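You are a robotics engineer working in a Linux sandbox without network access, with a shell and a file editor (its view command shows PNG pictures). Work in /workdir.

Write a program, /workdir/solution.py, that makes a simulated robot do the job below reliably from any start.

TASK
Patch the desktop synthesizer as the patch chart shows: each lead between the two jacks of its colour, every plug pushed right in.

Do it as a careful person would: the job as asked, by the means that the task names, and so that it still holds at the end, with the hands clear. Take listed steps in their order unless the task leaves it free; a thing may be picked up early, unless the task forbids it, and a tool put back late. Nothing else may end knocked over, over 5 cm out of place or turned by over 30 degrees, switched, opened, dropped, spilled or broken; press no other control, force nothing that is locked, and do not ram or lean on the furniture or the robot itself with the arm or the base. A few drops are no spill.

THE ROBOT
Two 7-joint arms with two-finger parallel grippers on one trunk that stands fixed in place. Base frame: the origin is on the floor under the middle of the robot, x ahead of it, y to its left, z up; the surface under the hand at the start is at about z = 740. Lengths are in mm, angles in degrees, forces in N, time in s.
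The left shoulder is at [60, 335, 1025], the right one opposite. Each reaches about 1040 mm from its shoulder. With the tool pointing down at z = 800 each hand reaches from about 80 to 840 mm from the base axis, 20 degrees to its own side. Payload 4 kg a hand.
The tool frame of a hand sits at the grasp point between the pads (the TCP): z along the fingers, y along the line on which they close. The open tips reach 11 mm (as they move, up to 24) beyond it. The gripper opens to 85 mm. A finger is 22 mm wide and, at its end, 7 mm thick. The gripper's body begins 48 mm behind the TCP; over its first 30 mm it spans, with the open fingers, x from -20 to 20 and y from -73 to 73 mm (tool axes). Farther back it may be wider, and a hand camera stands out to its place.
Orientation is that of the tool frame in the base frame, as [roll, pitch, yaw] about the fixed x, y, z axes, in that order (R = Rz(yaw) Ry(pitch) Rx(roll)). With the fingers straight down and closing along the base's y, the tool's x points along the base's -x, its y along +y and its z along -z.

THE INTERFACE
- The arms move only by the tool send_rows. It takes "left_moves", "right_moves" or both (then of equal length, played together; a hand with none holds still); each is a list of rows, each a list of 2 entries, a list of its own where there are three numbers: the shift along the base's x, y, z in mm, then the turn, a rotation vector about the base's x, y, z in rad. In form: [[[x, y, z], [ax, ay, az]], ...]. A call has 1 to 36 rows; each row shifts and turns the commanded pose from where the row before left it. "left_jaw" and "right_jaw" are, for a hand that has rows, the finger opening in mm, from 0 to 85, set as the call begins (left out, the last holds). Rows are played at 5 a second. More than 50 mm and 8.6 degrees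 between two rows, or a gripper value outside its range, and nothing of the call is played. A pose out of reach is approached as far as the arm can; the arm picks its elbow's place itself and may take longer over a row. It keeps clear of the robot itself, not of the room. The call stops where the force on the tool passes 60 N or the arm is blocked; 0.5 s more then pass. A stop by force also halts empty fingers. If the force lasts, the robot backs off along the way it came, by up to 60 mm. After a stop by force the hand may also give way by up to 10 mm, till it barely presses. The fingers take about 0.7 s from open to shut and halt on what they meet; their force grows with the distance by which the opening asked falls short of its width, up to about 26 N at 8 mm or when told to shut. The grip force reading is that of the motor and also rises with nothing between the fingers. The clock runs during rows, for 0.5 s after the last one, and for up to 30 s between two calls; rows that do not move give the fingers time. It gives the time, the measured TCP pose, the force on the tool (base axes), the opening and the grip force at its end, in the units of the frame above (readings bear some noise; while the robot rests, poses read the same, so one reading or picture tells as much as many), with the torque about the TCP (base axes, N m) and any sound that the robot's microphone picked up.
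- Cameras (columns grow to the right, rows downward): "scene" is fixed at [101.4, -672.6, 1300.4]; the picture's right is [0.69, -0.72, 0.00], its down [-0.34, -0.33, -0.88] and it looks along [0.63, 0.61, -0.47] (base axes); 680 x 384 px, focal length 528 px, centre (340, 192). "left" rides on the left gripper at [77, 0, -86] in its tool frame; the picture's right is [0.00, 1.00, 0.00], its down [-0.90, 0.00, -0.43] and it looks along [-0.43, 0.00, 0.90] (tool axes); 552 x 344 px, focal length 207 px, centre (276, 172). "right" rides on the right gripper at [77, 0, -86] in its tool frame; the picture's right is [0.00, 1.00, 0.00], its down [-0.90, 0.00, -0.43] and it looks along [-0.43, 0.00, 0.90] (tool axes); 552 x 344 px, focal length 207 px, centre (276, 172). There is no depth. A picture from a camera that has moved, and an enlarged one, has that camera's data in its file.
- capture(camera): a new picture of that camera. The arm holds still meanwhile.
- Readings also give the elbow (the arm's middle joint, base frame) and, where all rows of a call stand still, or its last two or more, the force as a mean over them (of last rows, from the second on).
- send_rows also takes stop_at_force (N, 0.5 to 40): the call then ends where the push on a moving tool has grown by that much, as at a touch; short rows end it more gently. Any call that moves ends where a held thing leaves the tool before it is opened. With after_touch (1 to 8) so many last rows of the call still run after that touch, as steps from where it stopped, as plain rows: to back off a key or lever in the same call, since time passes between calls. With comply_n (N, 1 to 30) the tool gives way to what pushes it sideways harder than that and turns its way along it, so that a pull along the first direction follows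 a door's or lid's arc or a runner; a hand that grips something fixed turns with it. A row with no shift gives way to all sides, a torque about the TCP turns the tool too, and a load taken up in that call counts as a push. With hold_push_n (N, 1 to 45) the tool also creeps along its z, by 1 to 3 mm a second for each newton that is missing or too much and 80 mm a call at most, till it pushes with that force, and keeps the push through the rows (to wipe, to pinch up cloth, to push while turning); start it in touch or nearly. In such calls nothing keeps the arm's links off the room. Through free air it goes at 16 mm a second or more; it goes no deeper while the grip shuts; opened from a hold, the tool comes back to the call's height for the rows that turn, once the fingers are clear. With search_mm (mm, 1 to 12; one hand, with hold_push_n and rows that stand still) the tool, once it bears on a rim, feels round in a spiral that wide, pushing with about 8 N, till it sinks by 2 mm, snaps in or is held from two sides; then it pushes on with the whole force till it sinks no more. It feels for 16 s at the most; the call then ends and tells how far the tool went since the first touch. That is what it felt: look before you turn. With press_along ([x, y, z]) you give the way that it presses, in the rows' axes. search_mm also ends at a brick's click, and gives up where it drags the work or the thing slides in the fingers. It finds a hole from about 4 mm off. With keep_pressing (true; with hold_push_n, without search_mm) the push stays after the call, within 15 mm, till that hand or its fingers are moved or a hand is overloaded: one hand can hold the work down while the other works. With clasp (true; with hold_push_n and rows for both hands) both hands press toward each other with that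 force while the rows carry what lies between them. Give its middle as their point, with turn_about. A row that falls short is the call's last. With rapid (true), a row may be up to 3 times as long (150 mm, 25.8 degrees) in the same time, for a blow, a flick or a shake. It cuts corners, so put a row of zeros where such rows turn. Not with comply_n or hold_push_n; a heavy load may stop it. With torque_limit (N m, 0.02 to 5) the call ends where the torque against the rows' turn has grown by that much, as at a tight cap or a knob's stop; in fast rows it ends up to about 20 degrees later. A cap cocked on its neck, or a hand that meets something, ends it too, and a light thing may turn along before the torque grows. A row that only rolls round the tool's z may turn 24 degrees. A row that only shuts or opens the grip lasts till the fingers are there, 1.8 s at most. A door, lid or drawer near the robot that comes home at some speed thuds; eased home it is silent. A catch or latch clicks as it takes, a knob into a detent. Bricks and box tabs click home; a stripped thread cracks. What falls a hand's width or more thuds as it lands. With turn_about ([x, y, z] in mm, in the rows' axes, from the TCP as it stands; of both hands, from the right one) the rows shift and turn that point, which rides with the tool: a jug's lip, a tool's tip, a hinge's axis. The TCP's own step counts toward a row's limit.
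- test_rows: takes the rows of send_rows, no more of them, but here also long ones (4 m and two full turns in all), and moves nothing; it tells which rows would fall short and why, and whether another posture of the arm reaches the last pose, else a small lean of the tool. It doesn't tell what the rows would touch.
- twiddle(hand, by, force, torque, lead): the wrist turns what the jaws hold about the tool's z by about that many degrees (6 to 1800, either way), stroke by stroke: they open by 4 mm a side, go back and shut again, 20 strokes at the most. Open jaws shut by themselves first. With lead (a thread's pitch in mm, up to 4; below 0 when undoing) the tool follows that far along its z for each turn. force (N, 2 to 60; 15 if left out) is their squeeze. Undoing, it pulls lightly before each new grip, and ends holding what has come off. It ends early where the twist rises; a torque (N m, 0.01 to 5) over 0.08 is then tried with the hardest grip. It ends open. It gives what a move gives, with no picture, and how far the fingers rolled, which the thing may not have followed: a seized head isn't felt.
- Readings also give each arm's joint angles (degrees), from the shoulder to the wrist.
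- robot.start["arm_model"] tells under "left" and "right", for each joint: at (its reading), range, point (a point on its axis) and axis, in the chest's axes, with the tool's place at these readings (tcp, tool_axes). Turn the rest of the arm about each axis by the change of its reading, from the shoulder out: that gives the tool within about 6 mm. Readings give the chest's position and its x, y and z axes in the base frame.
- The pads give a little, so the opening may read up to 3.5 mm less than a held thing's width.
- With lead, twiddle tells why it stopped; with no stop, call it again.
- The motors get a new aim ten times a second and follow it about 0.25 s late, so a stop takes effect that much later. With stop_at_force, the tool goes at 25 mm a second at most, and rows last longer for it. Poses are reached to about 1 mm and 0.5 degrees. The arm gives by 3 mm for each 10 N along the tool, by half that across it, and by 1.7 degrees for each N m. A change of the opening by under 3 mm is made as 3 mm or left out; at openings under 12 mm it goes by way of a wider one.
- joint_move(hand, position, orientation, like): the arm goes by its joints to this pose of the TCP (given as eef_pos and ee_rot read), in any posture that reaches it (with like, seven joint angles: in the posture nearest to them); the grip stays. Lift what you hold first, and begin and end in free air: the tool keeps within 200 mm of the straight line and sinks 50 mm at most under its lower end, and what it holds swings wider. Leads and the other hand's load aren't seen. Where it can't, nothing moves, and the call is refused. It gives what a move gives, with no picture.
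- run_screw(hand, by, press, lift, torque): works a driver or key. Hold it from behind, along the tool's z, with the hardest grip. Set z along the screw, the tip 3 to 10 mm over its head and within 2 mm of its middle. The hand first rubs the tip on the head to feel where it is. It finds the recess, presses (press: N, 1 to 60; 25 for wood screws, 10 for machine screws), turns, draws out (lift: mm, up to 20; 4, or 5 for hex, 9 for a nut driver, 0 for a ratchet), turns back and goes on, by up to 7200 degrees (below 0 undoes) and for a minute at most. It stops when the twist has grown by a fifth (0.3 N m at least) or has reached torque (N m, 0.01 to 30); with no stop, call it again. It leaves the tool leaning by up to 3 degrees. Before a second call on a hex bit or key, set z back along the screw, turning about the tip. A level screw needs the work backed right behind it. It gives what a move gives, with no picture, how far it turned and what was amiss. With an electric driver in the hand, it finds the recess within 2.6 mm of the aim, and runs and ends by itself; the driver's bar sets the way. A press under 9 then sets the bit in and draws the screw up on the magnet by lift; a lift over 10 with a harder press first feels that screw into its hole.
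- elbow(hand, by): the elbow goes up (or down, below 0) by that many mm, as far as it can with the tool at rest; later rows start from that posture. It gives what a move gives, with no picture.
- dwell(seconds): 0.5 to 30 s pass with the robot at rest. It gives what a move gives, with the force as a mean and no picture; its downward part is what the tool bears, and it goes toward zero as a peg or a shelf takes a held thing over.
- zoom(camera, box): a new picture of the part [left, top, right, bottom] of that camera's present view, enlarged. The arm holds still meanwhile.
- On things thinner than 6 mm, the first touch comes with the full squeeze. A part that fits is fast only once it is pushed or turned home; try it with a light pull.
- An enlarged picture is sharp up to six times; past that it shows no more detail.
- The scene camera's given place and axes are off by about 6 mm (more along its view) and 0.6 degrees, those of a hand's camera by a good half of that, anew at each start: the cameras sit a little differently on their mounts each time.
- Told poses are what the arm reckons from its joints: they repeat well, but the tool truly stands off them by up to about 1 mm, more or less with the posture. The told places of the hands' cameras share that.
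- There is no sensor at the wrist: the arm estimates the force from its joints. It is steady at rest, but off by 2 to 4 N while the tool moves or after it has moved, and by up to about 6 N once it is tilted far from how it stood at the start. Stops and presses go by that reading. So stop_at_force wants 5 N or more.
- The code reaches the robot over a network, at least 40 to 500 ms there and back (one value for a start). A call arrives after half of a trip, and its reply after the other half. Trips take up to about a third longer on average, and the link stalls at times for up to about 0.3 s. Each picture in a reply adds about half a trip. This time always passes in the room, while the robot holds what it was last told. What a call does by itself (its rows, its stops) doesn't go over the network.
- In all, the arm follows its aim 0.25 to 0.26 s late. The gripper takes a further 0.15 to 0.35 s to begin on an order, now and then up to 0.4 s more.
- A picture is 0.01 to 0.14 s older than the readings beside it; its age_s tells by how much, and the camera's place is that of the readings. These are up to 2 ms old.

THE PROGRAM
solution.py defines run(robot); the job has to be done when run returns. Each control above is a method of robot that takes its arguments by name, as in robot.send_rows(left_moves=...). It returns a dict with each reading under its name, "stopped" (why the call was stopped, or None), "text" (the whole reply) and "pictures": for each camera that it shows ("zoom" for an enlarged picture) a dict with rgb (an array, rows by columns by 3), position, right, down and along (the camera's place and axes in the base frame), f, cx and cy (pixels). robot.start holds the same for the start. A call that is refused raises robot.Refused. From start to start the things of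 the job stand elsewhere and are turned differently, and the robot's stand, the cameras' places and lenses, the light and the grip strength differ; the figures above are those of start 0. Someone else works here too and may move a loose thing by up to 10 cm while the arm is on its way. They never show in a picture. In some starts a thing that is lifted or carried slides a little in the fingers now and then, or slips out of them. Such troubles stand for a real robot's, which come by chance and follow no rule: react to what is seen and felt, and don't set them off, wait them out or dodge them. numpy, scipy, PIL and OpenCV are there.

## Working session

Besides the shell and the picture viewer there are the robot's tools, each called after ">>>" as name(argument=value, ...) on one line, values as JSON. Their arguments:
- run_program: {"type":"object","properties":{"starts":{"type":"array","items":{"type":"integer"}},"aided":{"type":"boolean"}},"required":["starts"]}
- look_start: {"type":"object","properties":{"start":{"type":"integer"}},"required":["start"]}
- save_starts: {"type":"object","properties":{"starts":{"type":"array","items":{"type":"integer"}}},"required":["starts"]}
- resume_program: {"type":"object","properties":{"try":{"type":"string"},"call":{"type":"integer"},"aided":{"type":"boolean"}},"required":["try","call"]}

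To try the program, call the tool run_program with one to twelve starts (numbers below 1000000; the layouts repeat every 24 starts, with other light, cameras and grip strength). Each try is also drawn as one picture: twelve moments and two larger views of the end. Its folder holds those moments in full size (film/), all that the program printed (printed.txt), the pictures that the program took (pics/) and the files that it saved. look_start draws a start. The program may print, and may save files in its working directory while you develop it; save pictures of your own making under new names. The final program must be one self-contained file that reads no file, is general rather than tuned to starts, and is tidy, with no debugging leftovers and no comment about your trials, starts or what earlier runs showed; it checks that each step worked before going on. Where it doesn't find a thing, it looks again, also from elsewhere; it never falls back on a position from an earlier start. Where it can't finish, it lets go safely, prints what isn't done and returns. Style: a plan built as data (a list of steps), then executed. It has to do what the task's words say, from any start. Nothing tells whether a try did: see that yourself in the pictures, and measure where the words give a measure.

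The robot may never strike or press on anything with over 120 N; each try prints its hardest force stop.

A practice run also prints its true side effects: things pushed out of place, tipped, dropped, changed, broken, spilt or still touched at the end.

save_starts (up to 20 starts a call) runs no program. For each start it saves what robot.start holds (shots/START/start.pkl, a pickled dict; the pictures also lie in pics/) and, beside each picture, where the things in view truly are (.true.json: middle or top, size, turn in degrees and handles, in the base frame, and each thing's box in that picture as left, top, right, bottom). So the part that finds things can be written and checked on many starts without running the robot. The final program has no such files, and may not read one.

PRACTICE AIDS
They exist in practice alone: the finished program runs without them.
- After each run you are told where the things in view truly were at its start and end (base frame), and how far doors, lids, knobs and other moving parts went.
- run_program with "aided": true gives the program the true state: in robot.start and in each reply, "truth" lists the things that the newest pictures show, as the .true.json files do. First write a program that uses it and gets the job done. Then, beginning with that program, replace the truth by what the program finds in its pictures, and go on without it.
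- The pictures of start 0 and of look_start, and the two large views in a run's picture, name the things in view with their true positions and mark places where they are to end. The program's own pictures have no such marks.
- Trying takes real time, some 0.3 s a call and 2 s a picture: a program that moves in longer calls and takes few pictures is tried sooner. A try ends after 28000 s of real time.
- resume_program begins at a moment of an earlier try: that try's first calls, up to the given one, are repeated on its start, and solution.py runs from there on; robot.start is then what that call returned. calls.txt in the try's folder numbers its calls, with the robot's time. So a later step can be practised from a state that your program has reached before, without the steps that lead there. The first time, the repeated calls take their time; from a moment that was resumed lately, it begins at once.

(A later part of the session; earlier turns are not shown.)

>>> run_program(starts=[122,126,143,146,98,102,124,133,132,135], aided=true)

```text
start 122: the program ran to its end; ended at 31 s after 20 calls; force stops 0; side effects: none; picture: runs/045_start122/film.png
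truly, at the start (base frame, mm): red synth lead middle [651.0, -215.0, 756.0]; red patch plug middle [635.0, -106.0, 760.0], turned 180.0 degrees; red patch plug middle [673.0, -107.0, 760.0], turned -2.0 degrees; blue synth lead middle [748.0, 475.0, 756.0]; blue patch plug middle [726.0, 368.0, 760.0], turned 176.0 degrees; blue patch plug middle [764.0, 367.0, 760.0], turned 0.0 degrees; yellow synth lead middle [803.0, -219.0, 756.0]; yellow patch plug middle [787.0, -110.0, 760.0], turned 180.0 degrees; yellow patch plug middle [825.0, -112.0, 760.0], turned -3.0 degrees; green synth lead middle [596.0, 480.0, 756.0]; green patch plug middle [574.0, 372.0, 760.0], turned 176.0 degrees; green patch plug middle [612.0, 371.0, 760.0], turned 1.0 degrees; orange synth lead middle [824.0, 473.0, 756.0]; orange patch plug middle [802.0, 365.0, 760.0], turned 177.0 degrees; orange patch plug middle [840.0, 364.0, 760.0], turned 0.0 degrees; purple synth lead middle [727.0, -217.0, 756.0]
truly, at the end (base frame, mm): red synth lead middle [651.0, -215.0, 756.0]; red patch plug middle [635.0, -106.0, 760.0], turned 180.0 degrees; red patch plug middle [673.0, -107.0, 760.0], turned -2.0 degrees; blue synth lead middle [748.0, 475.0, 756.0]; blue patch plug middle [726.0, 368.0, 760.0], turned 176.0 degrees; blue patch plug middle [764.0, 367.0, 760.0], turned 0.0 degrees; yellow synth lead middle [803.0, -219.0, 756.0]; yellow patch plug middle [787.0, -110.0, 760.0], turned 180.0 degrees; yellow patch plug middle [825.0, -112.0, 760.0], turned -3.0 degrees; green synth lead middle [596.0, 480.0, 756.0]; green patch plug middle [574.0, 372.0, 760.0], turned 176.0 degrees; green patch plug middle [612.0, 371.0, 760.0], turned 1.0 degrees; orange synth lead middle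 [824.0, 473.0, 756.0]; orange patch plug middle [802.0, 365.0, 760.0], turned 177.0 degrees; orange patch plug middle [840.0, 364.0, 760.0], turned 0.0 degrees; purple synth lead middle [727.0, -217.0, 756.0]
CRASH Trouble('a hand did not get where it was sent')

start 126: the program ran to its end; ended at 360 s after 239 calls; force stops 0; side effects: patch white a on the floor; patch white b on the floor; patch synth is still touched; picture: runs/045_start126/film.png
truly, at the start (base frame, mm): red synth lead middle [661.0, -271.0, 756.0]; red patch plug middle [641.0, -163.0, 760.0], turned -178.0 degrees; red patch plug middle [679.0, -163.0, 760.0], turned 0.0 degrees; blue synth lead middle [731.0, 422.0, 756.0]; blue patch plug middle [713.0, 313.0, 760.0], turned 178.0 degrees; blue patch plug middle [751.0, 314.0, 760.0], turned 2.0 degrees; yellow synth lead middle [813.0, -270.0, 756.0]; yellow patch plug middle [793.0, -162.0, 760.0], turned -178.0 degrees; yellow patch plug middle [831.0, -162.0, 760.0], turned 0.0 degrees; green synth lead middle [579.0, 421.0, 756.0]; green patch plug middle [561.0, 312.0, 760.0], turned 178.0 degrees; green patch plug middle [599.0, 312.0, 760.0], turned 3.0 degrees; orange synth lead middle [807.0, 422.0, 756.0]; orange patch plug middle [789.0, 314.0, 760.0], turned 179.0 degrees; orange patch plug middle [827.0, 314.0, 760.0], turned 3.0 degrees; purple synth lead middle [737.0, -271.0, 756.0]
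truly, at the end (base frame, mm): red synth lead middle [682.0, -362.0, 754.0]; red patch plug middle [692.0, -255.0, 760.0], turned 179.0 degrees; red patch plug middle [705.0, -257.0, 762.0], turned -4.0 degrees; blue synth lead middle [731.0, 422.0, 756.0]; blue patch plug middle [713.0, 313.0, 760.0], turned 179.0 degrees; blue patch plug middle [751.0, 314.0, 760.0], turned 1.0 degrees; yellow synth lead middle [931.0, -326.0, 743.0]; yellow patch plug middle [886.0, -228.0, 746.0], turned -162.0 degrees; yellow patch plug middle [901.0, -221.0, 748.0], turned 11.0 degrees; green synth lead middle [579.0, 421.0, 756.0]; green patch plug middle [561.0, 312.0, 760.0], turned 176.0 degrees; green patch plug middle [599.0, 312.0, 760.0], turned 1.0 degrees; orange synth lead middle [807.0, 422.0, 756.0]; orange patch plug middle [789.0, 314.0, 760.0], turned 179.0 degrees; orange patch plug middle [827.0, 314.0, 760.0], turned 1.0 degrees; purple synth lead middle [827.0, -359.0, 754.0]

start 143: the program ran to its end; ended at 31 s after 20 calls; force stops 0; side effects: none; picture: runs/045_start143/film.png
truly, at the start (base frame, mm): red synth lead middle [664.0, -220.0, 756.0]; red patch plug middle [645.0, -111.0, 760.0], turned -179.0 degrees; red patch plug middle [683.0, -111.0, 760.0], turned -1.0 degrees; blue synth lead middle [741.0, 473.0, 756.0]; blue patch plug middle [722.0, 365.0, 760.0], turned 178.0 degrees; blue patch plug middle [759.0, 365.0, 760.0], turned 1.0 degrees; yellow synth lead middle [816.0, -220.0, 756.0]; yellow patch plug middle [797.0, -111.0, 760.0], turned -179.0 degrees; yellow patch plug middle [835.0, -111.0, 760.0], turned -1.0 degrees; green synth lead middle [589.0, 473.0, 756.0]; green patch plug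 middle [570.0, 365.0, 760.0], turned 177.0 degrees; green patch plug middle [607.0, 365.0, 760.0], turned 2.0 degrees; orange synth lead middle [817.0, 473.0, 756.0]; orange patch plug middle [798.0, 365.0, 760.0], turned 178.0 degrees; orange patch plug middle [835.0, 365.0, 760.0], turned 2.0 degrees; purple synth lead middle [740.0, -220.0, 756.0]
truly, at the end (base frame, mm): red synth lead middle [664.0, -220.0, 756.0]; red patch plug middle [645.0, -111.0, 760.0], turned -179.0 degrees; red patch plug middle [683.0, -111.0, 760.0], turned -1.0 degrees; blue synth lead middle [741.0, 473.0, 756.0]; blue patch plug middle [722.0, 365.0, 760.0], turned 178.0 degrees; blue patch plug middle [759.0, 365.0, 760.0], turned 1.0 degrees; yellow synth lead middle [816.0, -220.0, 756.0]; yellow patch plug middle [797.0, -111.0, 760.0], turned -179.0 degrees; yellow patch plug middle [835.0, -111.0, 760.0], turned -1.0 degrees; green synth lead middle [589.0, 473.0, 756.0]; green patch plug middle [570.0, 365.0, 760.0], turned 177.0 degrees; green patch plug middle [607.0, 365.0, 760.0], turned 2.0 degrees; orange synth lead middle [817.0, 473.0, 756.0]; orange patch plug middle [798.0, 365.0, 760.0], turned 178.0 degrees; orange patch plug middle [835.0, 365.0, 760.0], turned 2.0 degrees; purple synth lead middle [740.0, -220.0, 756.0]
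CRASH Trouble('a hand did not get where it was sent')

start 146: the program ran to its end; ended at 437 s after 330 calls; force stops 0; side effects: patch synth is still touched; picture: runs/045_start146/film.png
truly, at the start (base frame, mm): red synth lead middle [651.0, -215.0, 756.0]; red patch plug middle [635.0, -106.0, 760.0], turned 180.0 degrees; red patch plug middle [673.0, -107.0, 760.0], turned -2.0 degrees; blue synth lead middle [748.0, 475.0, 756.0]; blue patch plug middle [726.0, 368.0, 760.0], turned 176.0 degrees; blue patch plug middle [764.0, 367.0, 760.0], turned 0.0 degrees; yellow synth lead middle [803.0, -219.0, 756.0]; yellow patch plug middle [787.0, -110.0, 760.0], turned 180.0 degrees; yellow patch plug middle [825.0, -112.0, 760.0], turned -3.0 degrees; green synth lead middle [596.0, 480.0, 756.0]; green patch plug middle [574.0, 372.0, 760.0], turned 176.0 degrees; green patch plug middle [612.0, 371.0, 760.0], turned 1.0 degrees; orange synth lead middle [824.0, 473.0, 756.0]; orange patch plug middle [802.0, 365.0, 760.0], turned 177.0 degrees; orange patch plug middle [840.0, 364.0, 760.0], turned 0.0 degrees; purple synth lead middle [727.0, -217.0, 756.0]
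truly, at the end (base frame, mm): red synth lead middle [651.0, -215.0, 756.0]; red patch plug middle [635.0, -106.0, 760.0], turned -180.0 degrees; red patch plug middle [673.0, -107.0, 760.0], turned -3.0 degrees; blue synth lead middle [748.0, 475.0, 756.0]; blue patch plug middle [726.0, 368.0, 760.0], turned 178.0 degrees; blue patch plug middle [764.0, 367.0, 760.0], turned -1.0 degrees; yellow synth lead middle [803.0, -219.0, 756.0]; yellow patch plug middle [787.0, -110.0, 760.0], turned 180.0 degrees; yellow patch plug middle [825.0, -112.0, 760.0], turned -5.0 degrees; green synth lead middle [596.0, 480.0, 756.0]; green patch plug middle [574.0, 372.0, 760.0], turned 177.0 degrees; green patch plug middle [612.0, 371.0, 760.0], turned -1.0 degrees; orange synth lead middle [824.0, 473.0, 756.0]; orange patch plug middle [802.0, 365.0, 760.0], turned 178.0 degrees; orange patch plug middle [840.0, 364.0, 760.0], turned -1.0 degrees; purple synth lead middle [727.0, -217.0, 756.0]

start 98: the program ran to its end; ended at 43 s after 21 calls; force stops 0; side effects: none; picture: runs/045_start98/film.png
truly, at the start (base frame, mm): red synth lead middle [651.0, -215.0, 756.0]; red patch plug middle [635.0, -106.0, 760.0], turned 180.0 degrees; red patch plug middle [673.0, -107.0, 760.0], turned -2.0 degrees; blue synth lead middle [748.0, 475.0, 756.0]; blue patch plug middle [726.0, 368.0, 760.0], turned 176.0 degrees; blue patch plug middle [764.0, 367.0, 760.0], turned 0.0 degrees; yellow synth lead middle [803.0, -219.0, 756.0]; yellow patch plug middle [787.0, -110.0, 760.0], turned 180.0 degrees; green synth lead middle [596.0, 480.0, 756.0]; green patch plug middle [574.0, 372.0, 760.0], turned 176.0 degrees; green patch plug middle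 [612.0, 371.0, 760.0], turned 1.0 degrees; orange synth lead middle [824.0, 473.0, 756.0]; orange patch plug middle [802.0, 365.0, 760.0], turned 177.0 degrees; orange patch plug middle [840.0, 364.0, 760.0], turned 0.0 degrees; purple synth lead middle [727.0, -217.0, 756.0]; purple patch plug middle [711.0, -108.0, 760.0], turned 180.0 degrees
truly, at the end (base frame, mm): red synth lead middle [651.0, -215.0, 756.0]; red patch plug middle [635.0, -106.0, 760.0], turned 180.0 degrees; red patch plug middle [673.0, -107.0, 760.0], turned -2.0 degrees; blue synth lead middle [748.0, 475.0, 756.0]; blue patch plug middle [726.0, 368.0, 760.0], turned 176.0 degrees; blue patch plug middle [764.0, 367.0, 760.0], turned 0.0 degrees; yellow synth lead middle [803.0, -219.0, 756.0]; yellow patch plug middle [787.0, -110.0, 760.0], turned 180.0 degrees; yellow patch plug middle [825.0, -112.0, 760.0], turned -3.0 degrees; green synth lead middle [596.0, 480.0, 756.0]; green patch plug middle [574.0, 372.0, 760.0], turned 176.0 degrees; green patch plug middle [612.0, 371.0, 760.0], turned 1.0 degrees; orange synth lead middle [824.0, 473.0, 756.0]; orange patch plug middle [802.0, 365.0, 760.0], turned 177.0 degrees; orange patch plug middle [840.0, 364.0, 760.0], turned 0.0 degrees; purple synth lead middle [727.0, -217.0, 756.0]
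CRASH Trouble('a hand did not get where it was sent')

start 102: the program ran to its end; ended at 387 s after 346 calls; force stops 0; side effects: patch synth is still touched; picture: runs/045_start102/film.png
truly, at the start (base frame, mm): red synth lead middle [661.0, -271.0, 756.0]; red patch plug middle [641.0, -163.0, 760.0], turned -178.0 degrees; red patch plug middle [679.0, -163.0, 760.0], turned 0.0 degrees; blue synth lead middle [731.0, 422.0, 756.0]; blue patch plug middle [713.0, 313.0, 760.0], turned 178.0 degrees; blue patch plug middle [751.0, 314.0, 760.0], turned 2.0 degrees; yellow synth lead middle [813.0, -270.0, 756.0]; yellow patch plug middle [793.0, -162.0, 760.0], turned -178.0 degrees; yellow patch plug middle [831.0, -162.0, 760.0], turned 0.0 degrees; green synth lead middle [579.0, 421.0, 756.0]; green patch plug middle [561.0, 312.0, 760.0], turned 178.0 degrees; green patch plug middle [599.0, 312.0, 760.0], turned 3.0 degrees; orange synth lead middle [807.0, 422.0, 756.0]; orange patch plug middle [789.0, 314.0, 760.0], turned 179.0 degrees; orange patch plug middle [827.0, 314.0, 760.0], turned 3.0 degrees; purple synth lead middle [737.0, -271.0, 756.0]
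truly, at the end (base frame, mm): red synth lead middle [661.0, -271.0, 756.0]; red patch plug middle [641.0, -163.0, 760.0], turned -179.0 degrees; red patch plug middle [679.0, -163.0, 760.0], turned -4.0 degrees; blue synth lead middle [731.0, 422.0, 756.0]; blue patch plug middle [713.0, 313.0, 760.0], turned 180.0 degrees; blue patch plug middle [751.0, 314.0, 760.0], turned 1.0 degrees; yellow synth lead middle [813.0, -270.0, 756.0]; green synth lead middle [579.0, 421.0, 756.0]; green patch plug middle [561.0, 312.0, 760.0], turned 180.0 degrees; green patch plug middle [599.0, 312.0, 760.0], turned 1.0 degrees; orange synth lead middle [807.0, 422.0, 756.0]; orange patch plug middle [789.0, 314.0, 760.0], turned 180.0 degrees; orange patch plug middle [827.0, 314.0, 760.0], turned 1.0 degrees; purple synth lead middle [737.0, -271.0, 756.0]; purple patch plug middle [717.0, -163.0, 760.0], turned -179.0 degrees; purple patch plug middle [755.0, -162.0, 760.0], turned -1.0 degrees

start 124: the program ran to its end; ended at 446 s after 406 calls; force stops 0; side effects: patch synth is still touched; picture: runs/045_start124/film.png
truly, at the start (base frame, mm): red synth lead middle [654.0, -217.0, 756.0]; red patch plug middle [636.0, -109.0, 760.0], turned -179.0 degrees; red patch plug middle [674.0, -109.0, 760.0], turned -1.0 degrees; blue synth lead middle [736.0, 474.0, 756.0]; blue patch plug middle [717.0, 366.0, 760.0], turned 177.0 degrees; blue patch plug middle [754.0, 366.0, 760.0], turned 1.0 degrees; yellow synth lead middle [806.0, -219.0, 756.0]; yellow patch plug middle [788.0, -110.0, 760.0], turned -179.0 degrees; yellow patch plug middle [826.0, -111.0, 760.0], turned -1.0 degrees; green synth lead middle [585.0, 476.0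, 756.0]; green patch plug middle [565.0, 368.0, 760.0], turned 177.0 degrees; green patch plug middle [602.0, 367.0, 760.0], turned 2.0 degrees; orange synth lead middle [812.0, 474.0, 756.0]; orange patch plug middle [793.0, 366.0, 760.0], turned 178.0 degrees; orange patch plug middle [830.0, 365.0, 760.0], turned 1.0 degrees; purple synth lead middle [730.0, -218.0, 756.0]
truly, at the end (base frame, mm): red synth lead middle [654.0, -217.0, 756.0]; red patch plug middle [636.0, -109.0, 760.0], turned -178.0 degrees; red patch plug middle [674.0, -109.0, 760.0], turned -1.0 degrees; blue synth lead middle [736.0, 474.0, 756.0]; blue patch plug middle [717.0, 366.0, 760.0], turned 179.0 degrees; blue patch plug middle [754.0, 366.0, 760.0], turned 0.0 degrees; yellow synth lead middle [806.0, -219.0, 756.0]; yellow patch plug middle [788.0, -110.0, 760.0], turned -179.0 degrees; yellow patch plug middle [826.0, -111.0, 760.0], turned -4.0 degrees; green synth lead middle [585.0, 476.0, 756.0]; green patch plug middle [565.0, 368.0, 760.0], turned 178.0 degrees; green patch plug middle [602.0, 367.0, 760.0], turned 0.0 degrees; orange synth lead middle [812.0, 474.0, 756.0]; orange patch plug middle [793.0, 366.0, 760.0], turned 179.0 degrees; orange patch plug middle [830.0, 365.0, 760.0], turned 0.0 degrees; purple synth lead middle [730.0, -218.0, 756.0]

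start 133: the program ran to its end; ended at 431 s after 323 calls; force stops 0; side effects: patch synth is still touched; picture: runs/045_start133/film.png
truly, at the start (base frame, mm): red synth lead middle [663.0, -334.0, 756.0]; red patch plug middle [642.0, -226.0, 760.0], turned -178.0 degrees; red patch plug middle [680.0, -226.0, 760.0], turned 0.0 degrees; blue synth lead middle [727.0, 360.0, 756.0]; blue patch plug middle [710.0, 251.0, 760.0], turned 179.0 degrees; blue patch plug middle [748.0, 252.0, 760.0], turned 2.0 degrees; yellow synth lead middle [815.0, -332.0, 756.0]; yellow patch plug middle [794.0, -224.0, 760.0], turned -178.0 degrees; yellow patch plug middle [832.0, -223.0, 760.0], turned 0.0 degrees; green synth lead middle [575.0, 357.0, 756.0]; green patch plug middle [558.0, 249.0, 760.0], turned 178.0 degrees; green patch plug middle [596.0, 249.0, 760.0], turned 3.0 degrees; orange synth lead middle [803.0, 361.0, 756.0]; orange patch plug middle [786.0, 252.0, 760.0], turned 179.0 degrees; orange patch plug middle [824.0, 253.0, 760.0], turned 3.0 degrees; purple synth lead middle [739.0, -333.0, 756.0]
truly, at the end (base frame, mm): red synth lead middle [663.0, -334.0, 756.0]; red patch plug middle [642.0, -226.0, 760.0], turned -177.0 degrees; red patch plug middle [680.0, -226.0, 760.0], turned -1.0 degrees; blue synth lead middle [727.0, 360.0, 756.0]; blue patch plug middle [710.0, 251.0, 760.0], turned 180.0 degrees; blue patch plug middle [748.0, 252.0, 760.0], turned 2.0 degrees; yellow synth lead middle [815.0, -332.0, 756.0]; yellow patch plug middle [794.0, -224.0, 760.0], turned -178.0 degrees; yellow patch plug middle [832.0, -223.0, 760.0], turned -3.0 degrees; green synth lead middle [575.0, 357.0, 756.0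]; green patch plug middle [558.0, 249.0, 760.0], turned 180.0 degrees; green patch plug middle [596.0, 249.0, 760.0], turned 2.0 degrees; orange synth lead middle [803.0, 361.0, 756.0]; orange patch plug middle [786.0, 252.0, 760.0], turned -180.0 degrees; orange patch plug middle [824.0, 253.0, 760.0], turned 2.0 degrees; purple synth lead middle [739.0, -333.0, 756.0]

start 132: the program ran to its end; ended at 427 s after 316 calls; force stops 0; side effects: patch synth is still touched; picture: runs/045_start132/film.png
truly, at the start (base frame, mm): red synth lead middle [649.0, -312.0, 756.0]; red patch plug middle [629.0, -204.0, 760.0], turned -178.0 degrees; red patch plug middle [667.0, -204.0, 760.0], turned 0.0 degrees; blue synth lead middle [721.0, 381.0, 756.0]; blue patch plug middle [703.0, 272.0, 760.0], turned 178.0 degrees; blue patch plug middle [741.0, 272.0, 760.0], turned 2.0 degrees; yellow synth lead middle [801.0, -312.0, 756.0]; yellow patch plug middle [781.0, -204.0, 760.0], turned -178.0 degrees; yellow patch plug middle [819.0, -203.0, 760.0], turned -1.0 degrees; green synth lead middle [569.0, 380.0, 756.0]; green patch plug middle [551.0, 271.0, 760.0], turned 178.0 degrees; green patch plug middle [589.0, 272.0, 760.0], turned 3.0 degrees; orange synth lead middle [797.0, 381.0, 756.0]; orange patch plug middle [779.0, 273.0, 760.0], turned 179.0 degrees; orange patch plug middle [817.0, 273.0, 760.0], turned 2.0 degrees; purple synth lead middle [725.0, -312.0, 756.0]
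truly, at the end (base frame, mm): red synth lead middle [649.0, -312.0, 756.0]; red patch plug middle [629.0, -204.0, 760.0], turned -178.0 degrees; red patch plug middle [667.0, -204.0, 760.0], turned -3.0 degrees; blue synth lead middle [721.0, 381.0, 756.0]; blue patch plug middle [703.0, 272.0, 760.0], turned 179.0 degrees; blue patch plug middle [741.0, 272.0, 760.0], turned 1.0 degrees; yellow synth lead middle [801.0, -312.0, 756.0]; yellow patch plug middle [781.0, -204.0, 760.0], turned -178.0 degrees; yellow patch plug middle [819.0, -203.0, 760.0], turned 0.0 degrees; green synth lead middle [569.0, 380.0, 756.0]; green patch plug middle [551.0, 271.0, 760.0], turned 180.0 degrees; green patch plug middle [589.0, 272.0, 760.0], turned 1.0 degrees; orange synth lead middle [797.0, 381.0, 756.0]; orange patch plug middle [779.0, 273.0, 760.0], turned 179.0 degrees; orange patch plug middle [817.0, 273.0, 760.0], turned 1.0 degrees; purple synth lead middle [725.0, -312.0, 756.0]

start 135: the program ran to its end; ended at 305 s after 190 calls; force stops 0; side effects: patch green a on the floor; patch green b on the floor; patch pink a on the floor; patch pink b on the floor; patch synth is still touched; picture: runs/045_start135/film.png
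truly, at the start (base frame, mm): red synth lead middle [660.0, -329.0, 756.0]; red patch plug middle [638.0, -221.0, 760.0], turned -177.0 degrees; red patch plug middle [676.0, -220.0, 760.0], turned 1.0 degrees; blue synth lead middle [715.0, 366.0, 756.0]; blue patch plug middle [699.0, 257.0, 760.0], turned 179.0 degrees; blue patch plug middle [737.0, 258.0, 760.0], turned 3.0 degrees; yellow synth lead middle [812.0, -324.0, 756.0]; yellow patch plug middle [790.0, -217.0, 760.0], turned -177.0 degrees; yellow patch plug middle [828.0, -216.0, 760.0], turned 1.0 degrees; green synth lead middle [563.0, 361.0, 756.0]; green patch plug middle [547.0, 252.0, 760.0], turned 179.0 degrees; green patch plug middle [585.0, 253.0, 760.0], turned 4.0 degrees; orange synth lead middle [791.0, 368.0, 756.0]; orange patch plug middle [775.0, 259.0, 760.0], turned -180.0 degrees; orange patch plug middle [813.0, 260.0, 760.0], turned 4.0 degrees; purple synth lead middle [736.0, -327.0, 756.0]
truly, at the end (base frame, mm): red synth lead middle [660.0, -329.0, 756.0]; red patch plug middle [638.0, -221.0, 760.0], turned -177.0 degrees; red patch plug middle [676.0, -220.0, 760.0], turned 1.0 degrees; blue synth lead middle [750.0, 478.0, 745.0]; blue patch plug middle [560.0, 504.0, 746.0], turned -85.0 degrees; blue patch plug middle [939.0, 448.0, 746.0], turned -116.0 degrees; yellow synth lead middle [812.0, -324.0, 756.0]; yellow patch plug middle [790.0, -217.0, 760.0], turned -177.0 degrees; yellow patch plug middle [827.0, -216.0, 760.0], turned 1.0 degrees; green synth lead middle [547.0, 235.0, 2.0]; green patch plug middle [605.0, 377.0, 6.0], turned 173.0 degrees; green patch plug middle [392.0, 219.0, 6.0], turned 86.0 degrees; orange synth lead middle [845.0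, 494.0, 747.0]; orange patch plug middle [845.0, 305.0, 746.0], turned -2.0 degrees; orange patch plug middle [852.0, 681.0, 747.0], turned -19.0 degrees; purple synth lead middle [736.0, -327.0, 756.0]
```

```bash
cd /workdir; ls; wc -l s0_dev.py s1_vision.py s2_arms.py s3_job.py; cat e16.py
```

```text
build.py
d11.py
dump11.py
dv.py
e1.py
e10.py
e11.py
e12.py
e13.py
e14.py
e15.py
e15h.py
e16.py
e2.py
e3.py
e4.py
e5.py
e6.py
e7.py
e8.py
e9.py
exp12.py
lg.sh
lib0.py
mont.py
old_s1c.py
old_s3.py
old_s3b.py
old_s3c.py
old_s3d.py
pics
pk.sh
runs
s0_dev.py
s1_vision.py
s2_arms.py
s3_job.py
shots
sm.sh
solution.py
start0
t1.py
t10.py
t11.py
t12.py
t13.py
t14.py
t15.py
t16.py
t17.py
t18.sh
t19.py
t20.py
t21.py
t22.py
t23.py
t24.py
t25.py
t26.py
t27.py
t28.py
t29.py
t3.py
t30.py
t31.py
t32.py
t33.py
t34.py
t35.py
t4.py
t5.py
t6.py
t7.py
t8.py
t9.py
util.py
v
vis1.py
vis2.py
vis3.py
yw.py
   70 s0_dev.py
  402 s1_vision.py
  171 s2_arms.py
  621 s3_job.py
 1264 total
CENTRES={122: [460, 286, 1101, 447, -108, 1092], 126: [509, 195, 1049, 427, -172, 1106], 143: [404, 221, 1102, 423, -183, 1075], 146: [459, 292, 1103, 503, -206, 1056], 98: [476, 260, 1024, 329, -553, 1067], 102: [502, 210, 1018, 496, -221, 1029], 124: [407, 213, 1104, 421, -182, 1078], 131: [445, 124, 1072, 497, -219, 1060], 132: [440, 131, 1094, 460, -289, 1042], 133: [526, 139, 1024, 469, -276, 1054], 134: [425, 175, 1064, 484, -249, 1022], 135: [504, 205, 1033, 479, -259, 1031]}
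KEY={122: 1, 126: 2, 143: 3, 146: 4, 98: 5, 102: 6, 124: 6, 131: 5, 132: 4, 133: 3, 134: 2, 135: 1}

def run(robot):
    job = Job(Counted(robot)); arms = job.arms
    execute(job, SURVEY[:3])
    v = KEY[min(CENTRES, key=lambda s: np.linalg.norm(np.subtract(CENTRES[s], np.r_[robot.start['left_eef_pos'], robot.start['right_eef_pos']])))]
    say('V', v)
    def watch(tag):
        _STEP[0] = tag
        arms.look('left', job.near_synth(40, 250, -40), 130)
        note('W', tag, arms.reading['right_force'], sorted((*map(int, t['centre']), t['name'][:2], t['yaw']) for t in keep.truth if 'plug' in t['name']))
    h = 'right'; axes = leaning(20, 10)
    spot = job.near_synth(-36, {1: 120, 2: -140}.get(v, 0), 0)
    arms.move({'left': [(job.near_synth(20, 345, 90), scooping(-72, 55))]})
    job.go({h: [(spot + 160 * UP, axes), (spot + 40 * UP, axes)]}, 36, jaws={h: 0})
    watch('start')
    arms.move({h: [(spot + 10 * UP, axes)]}, 2, 1, stop_at_force=6)
    z = arms.pose(h)[0]
    way = 0.2 * unit((SHOULDER[h] - spot) * [1, 1, 0]) - UP
    for k in range(1000):
        arms.move({h: [(z + 4 * UP, axes)]}, 6, 1); arms.wait(2 if v != 5 else 5)
        watch('off')
        d = {3: 12, 4: 12, 6: 30}.get(v, 19)
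        side = {3: np.array([4., 0, 0]), 4: np.array([0, 4., 0])}.get(v, 0 * UP) * (1 if k // 4 % 2 else -1)
        arms.shift(h, [-4 * UP] + [way * d / 4] * 4 + [side])
        if v != 6: arms.wait(2 if v != 5 else 10)
        watch('on')
        arms.shift(h, [-side] + [-way * d / 2] * 2)
        if time.time() - _T0 > 760: break
    say('END', k)
    finish()
```

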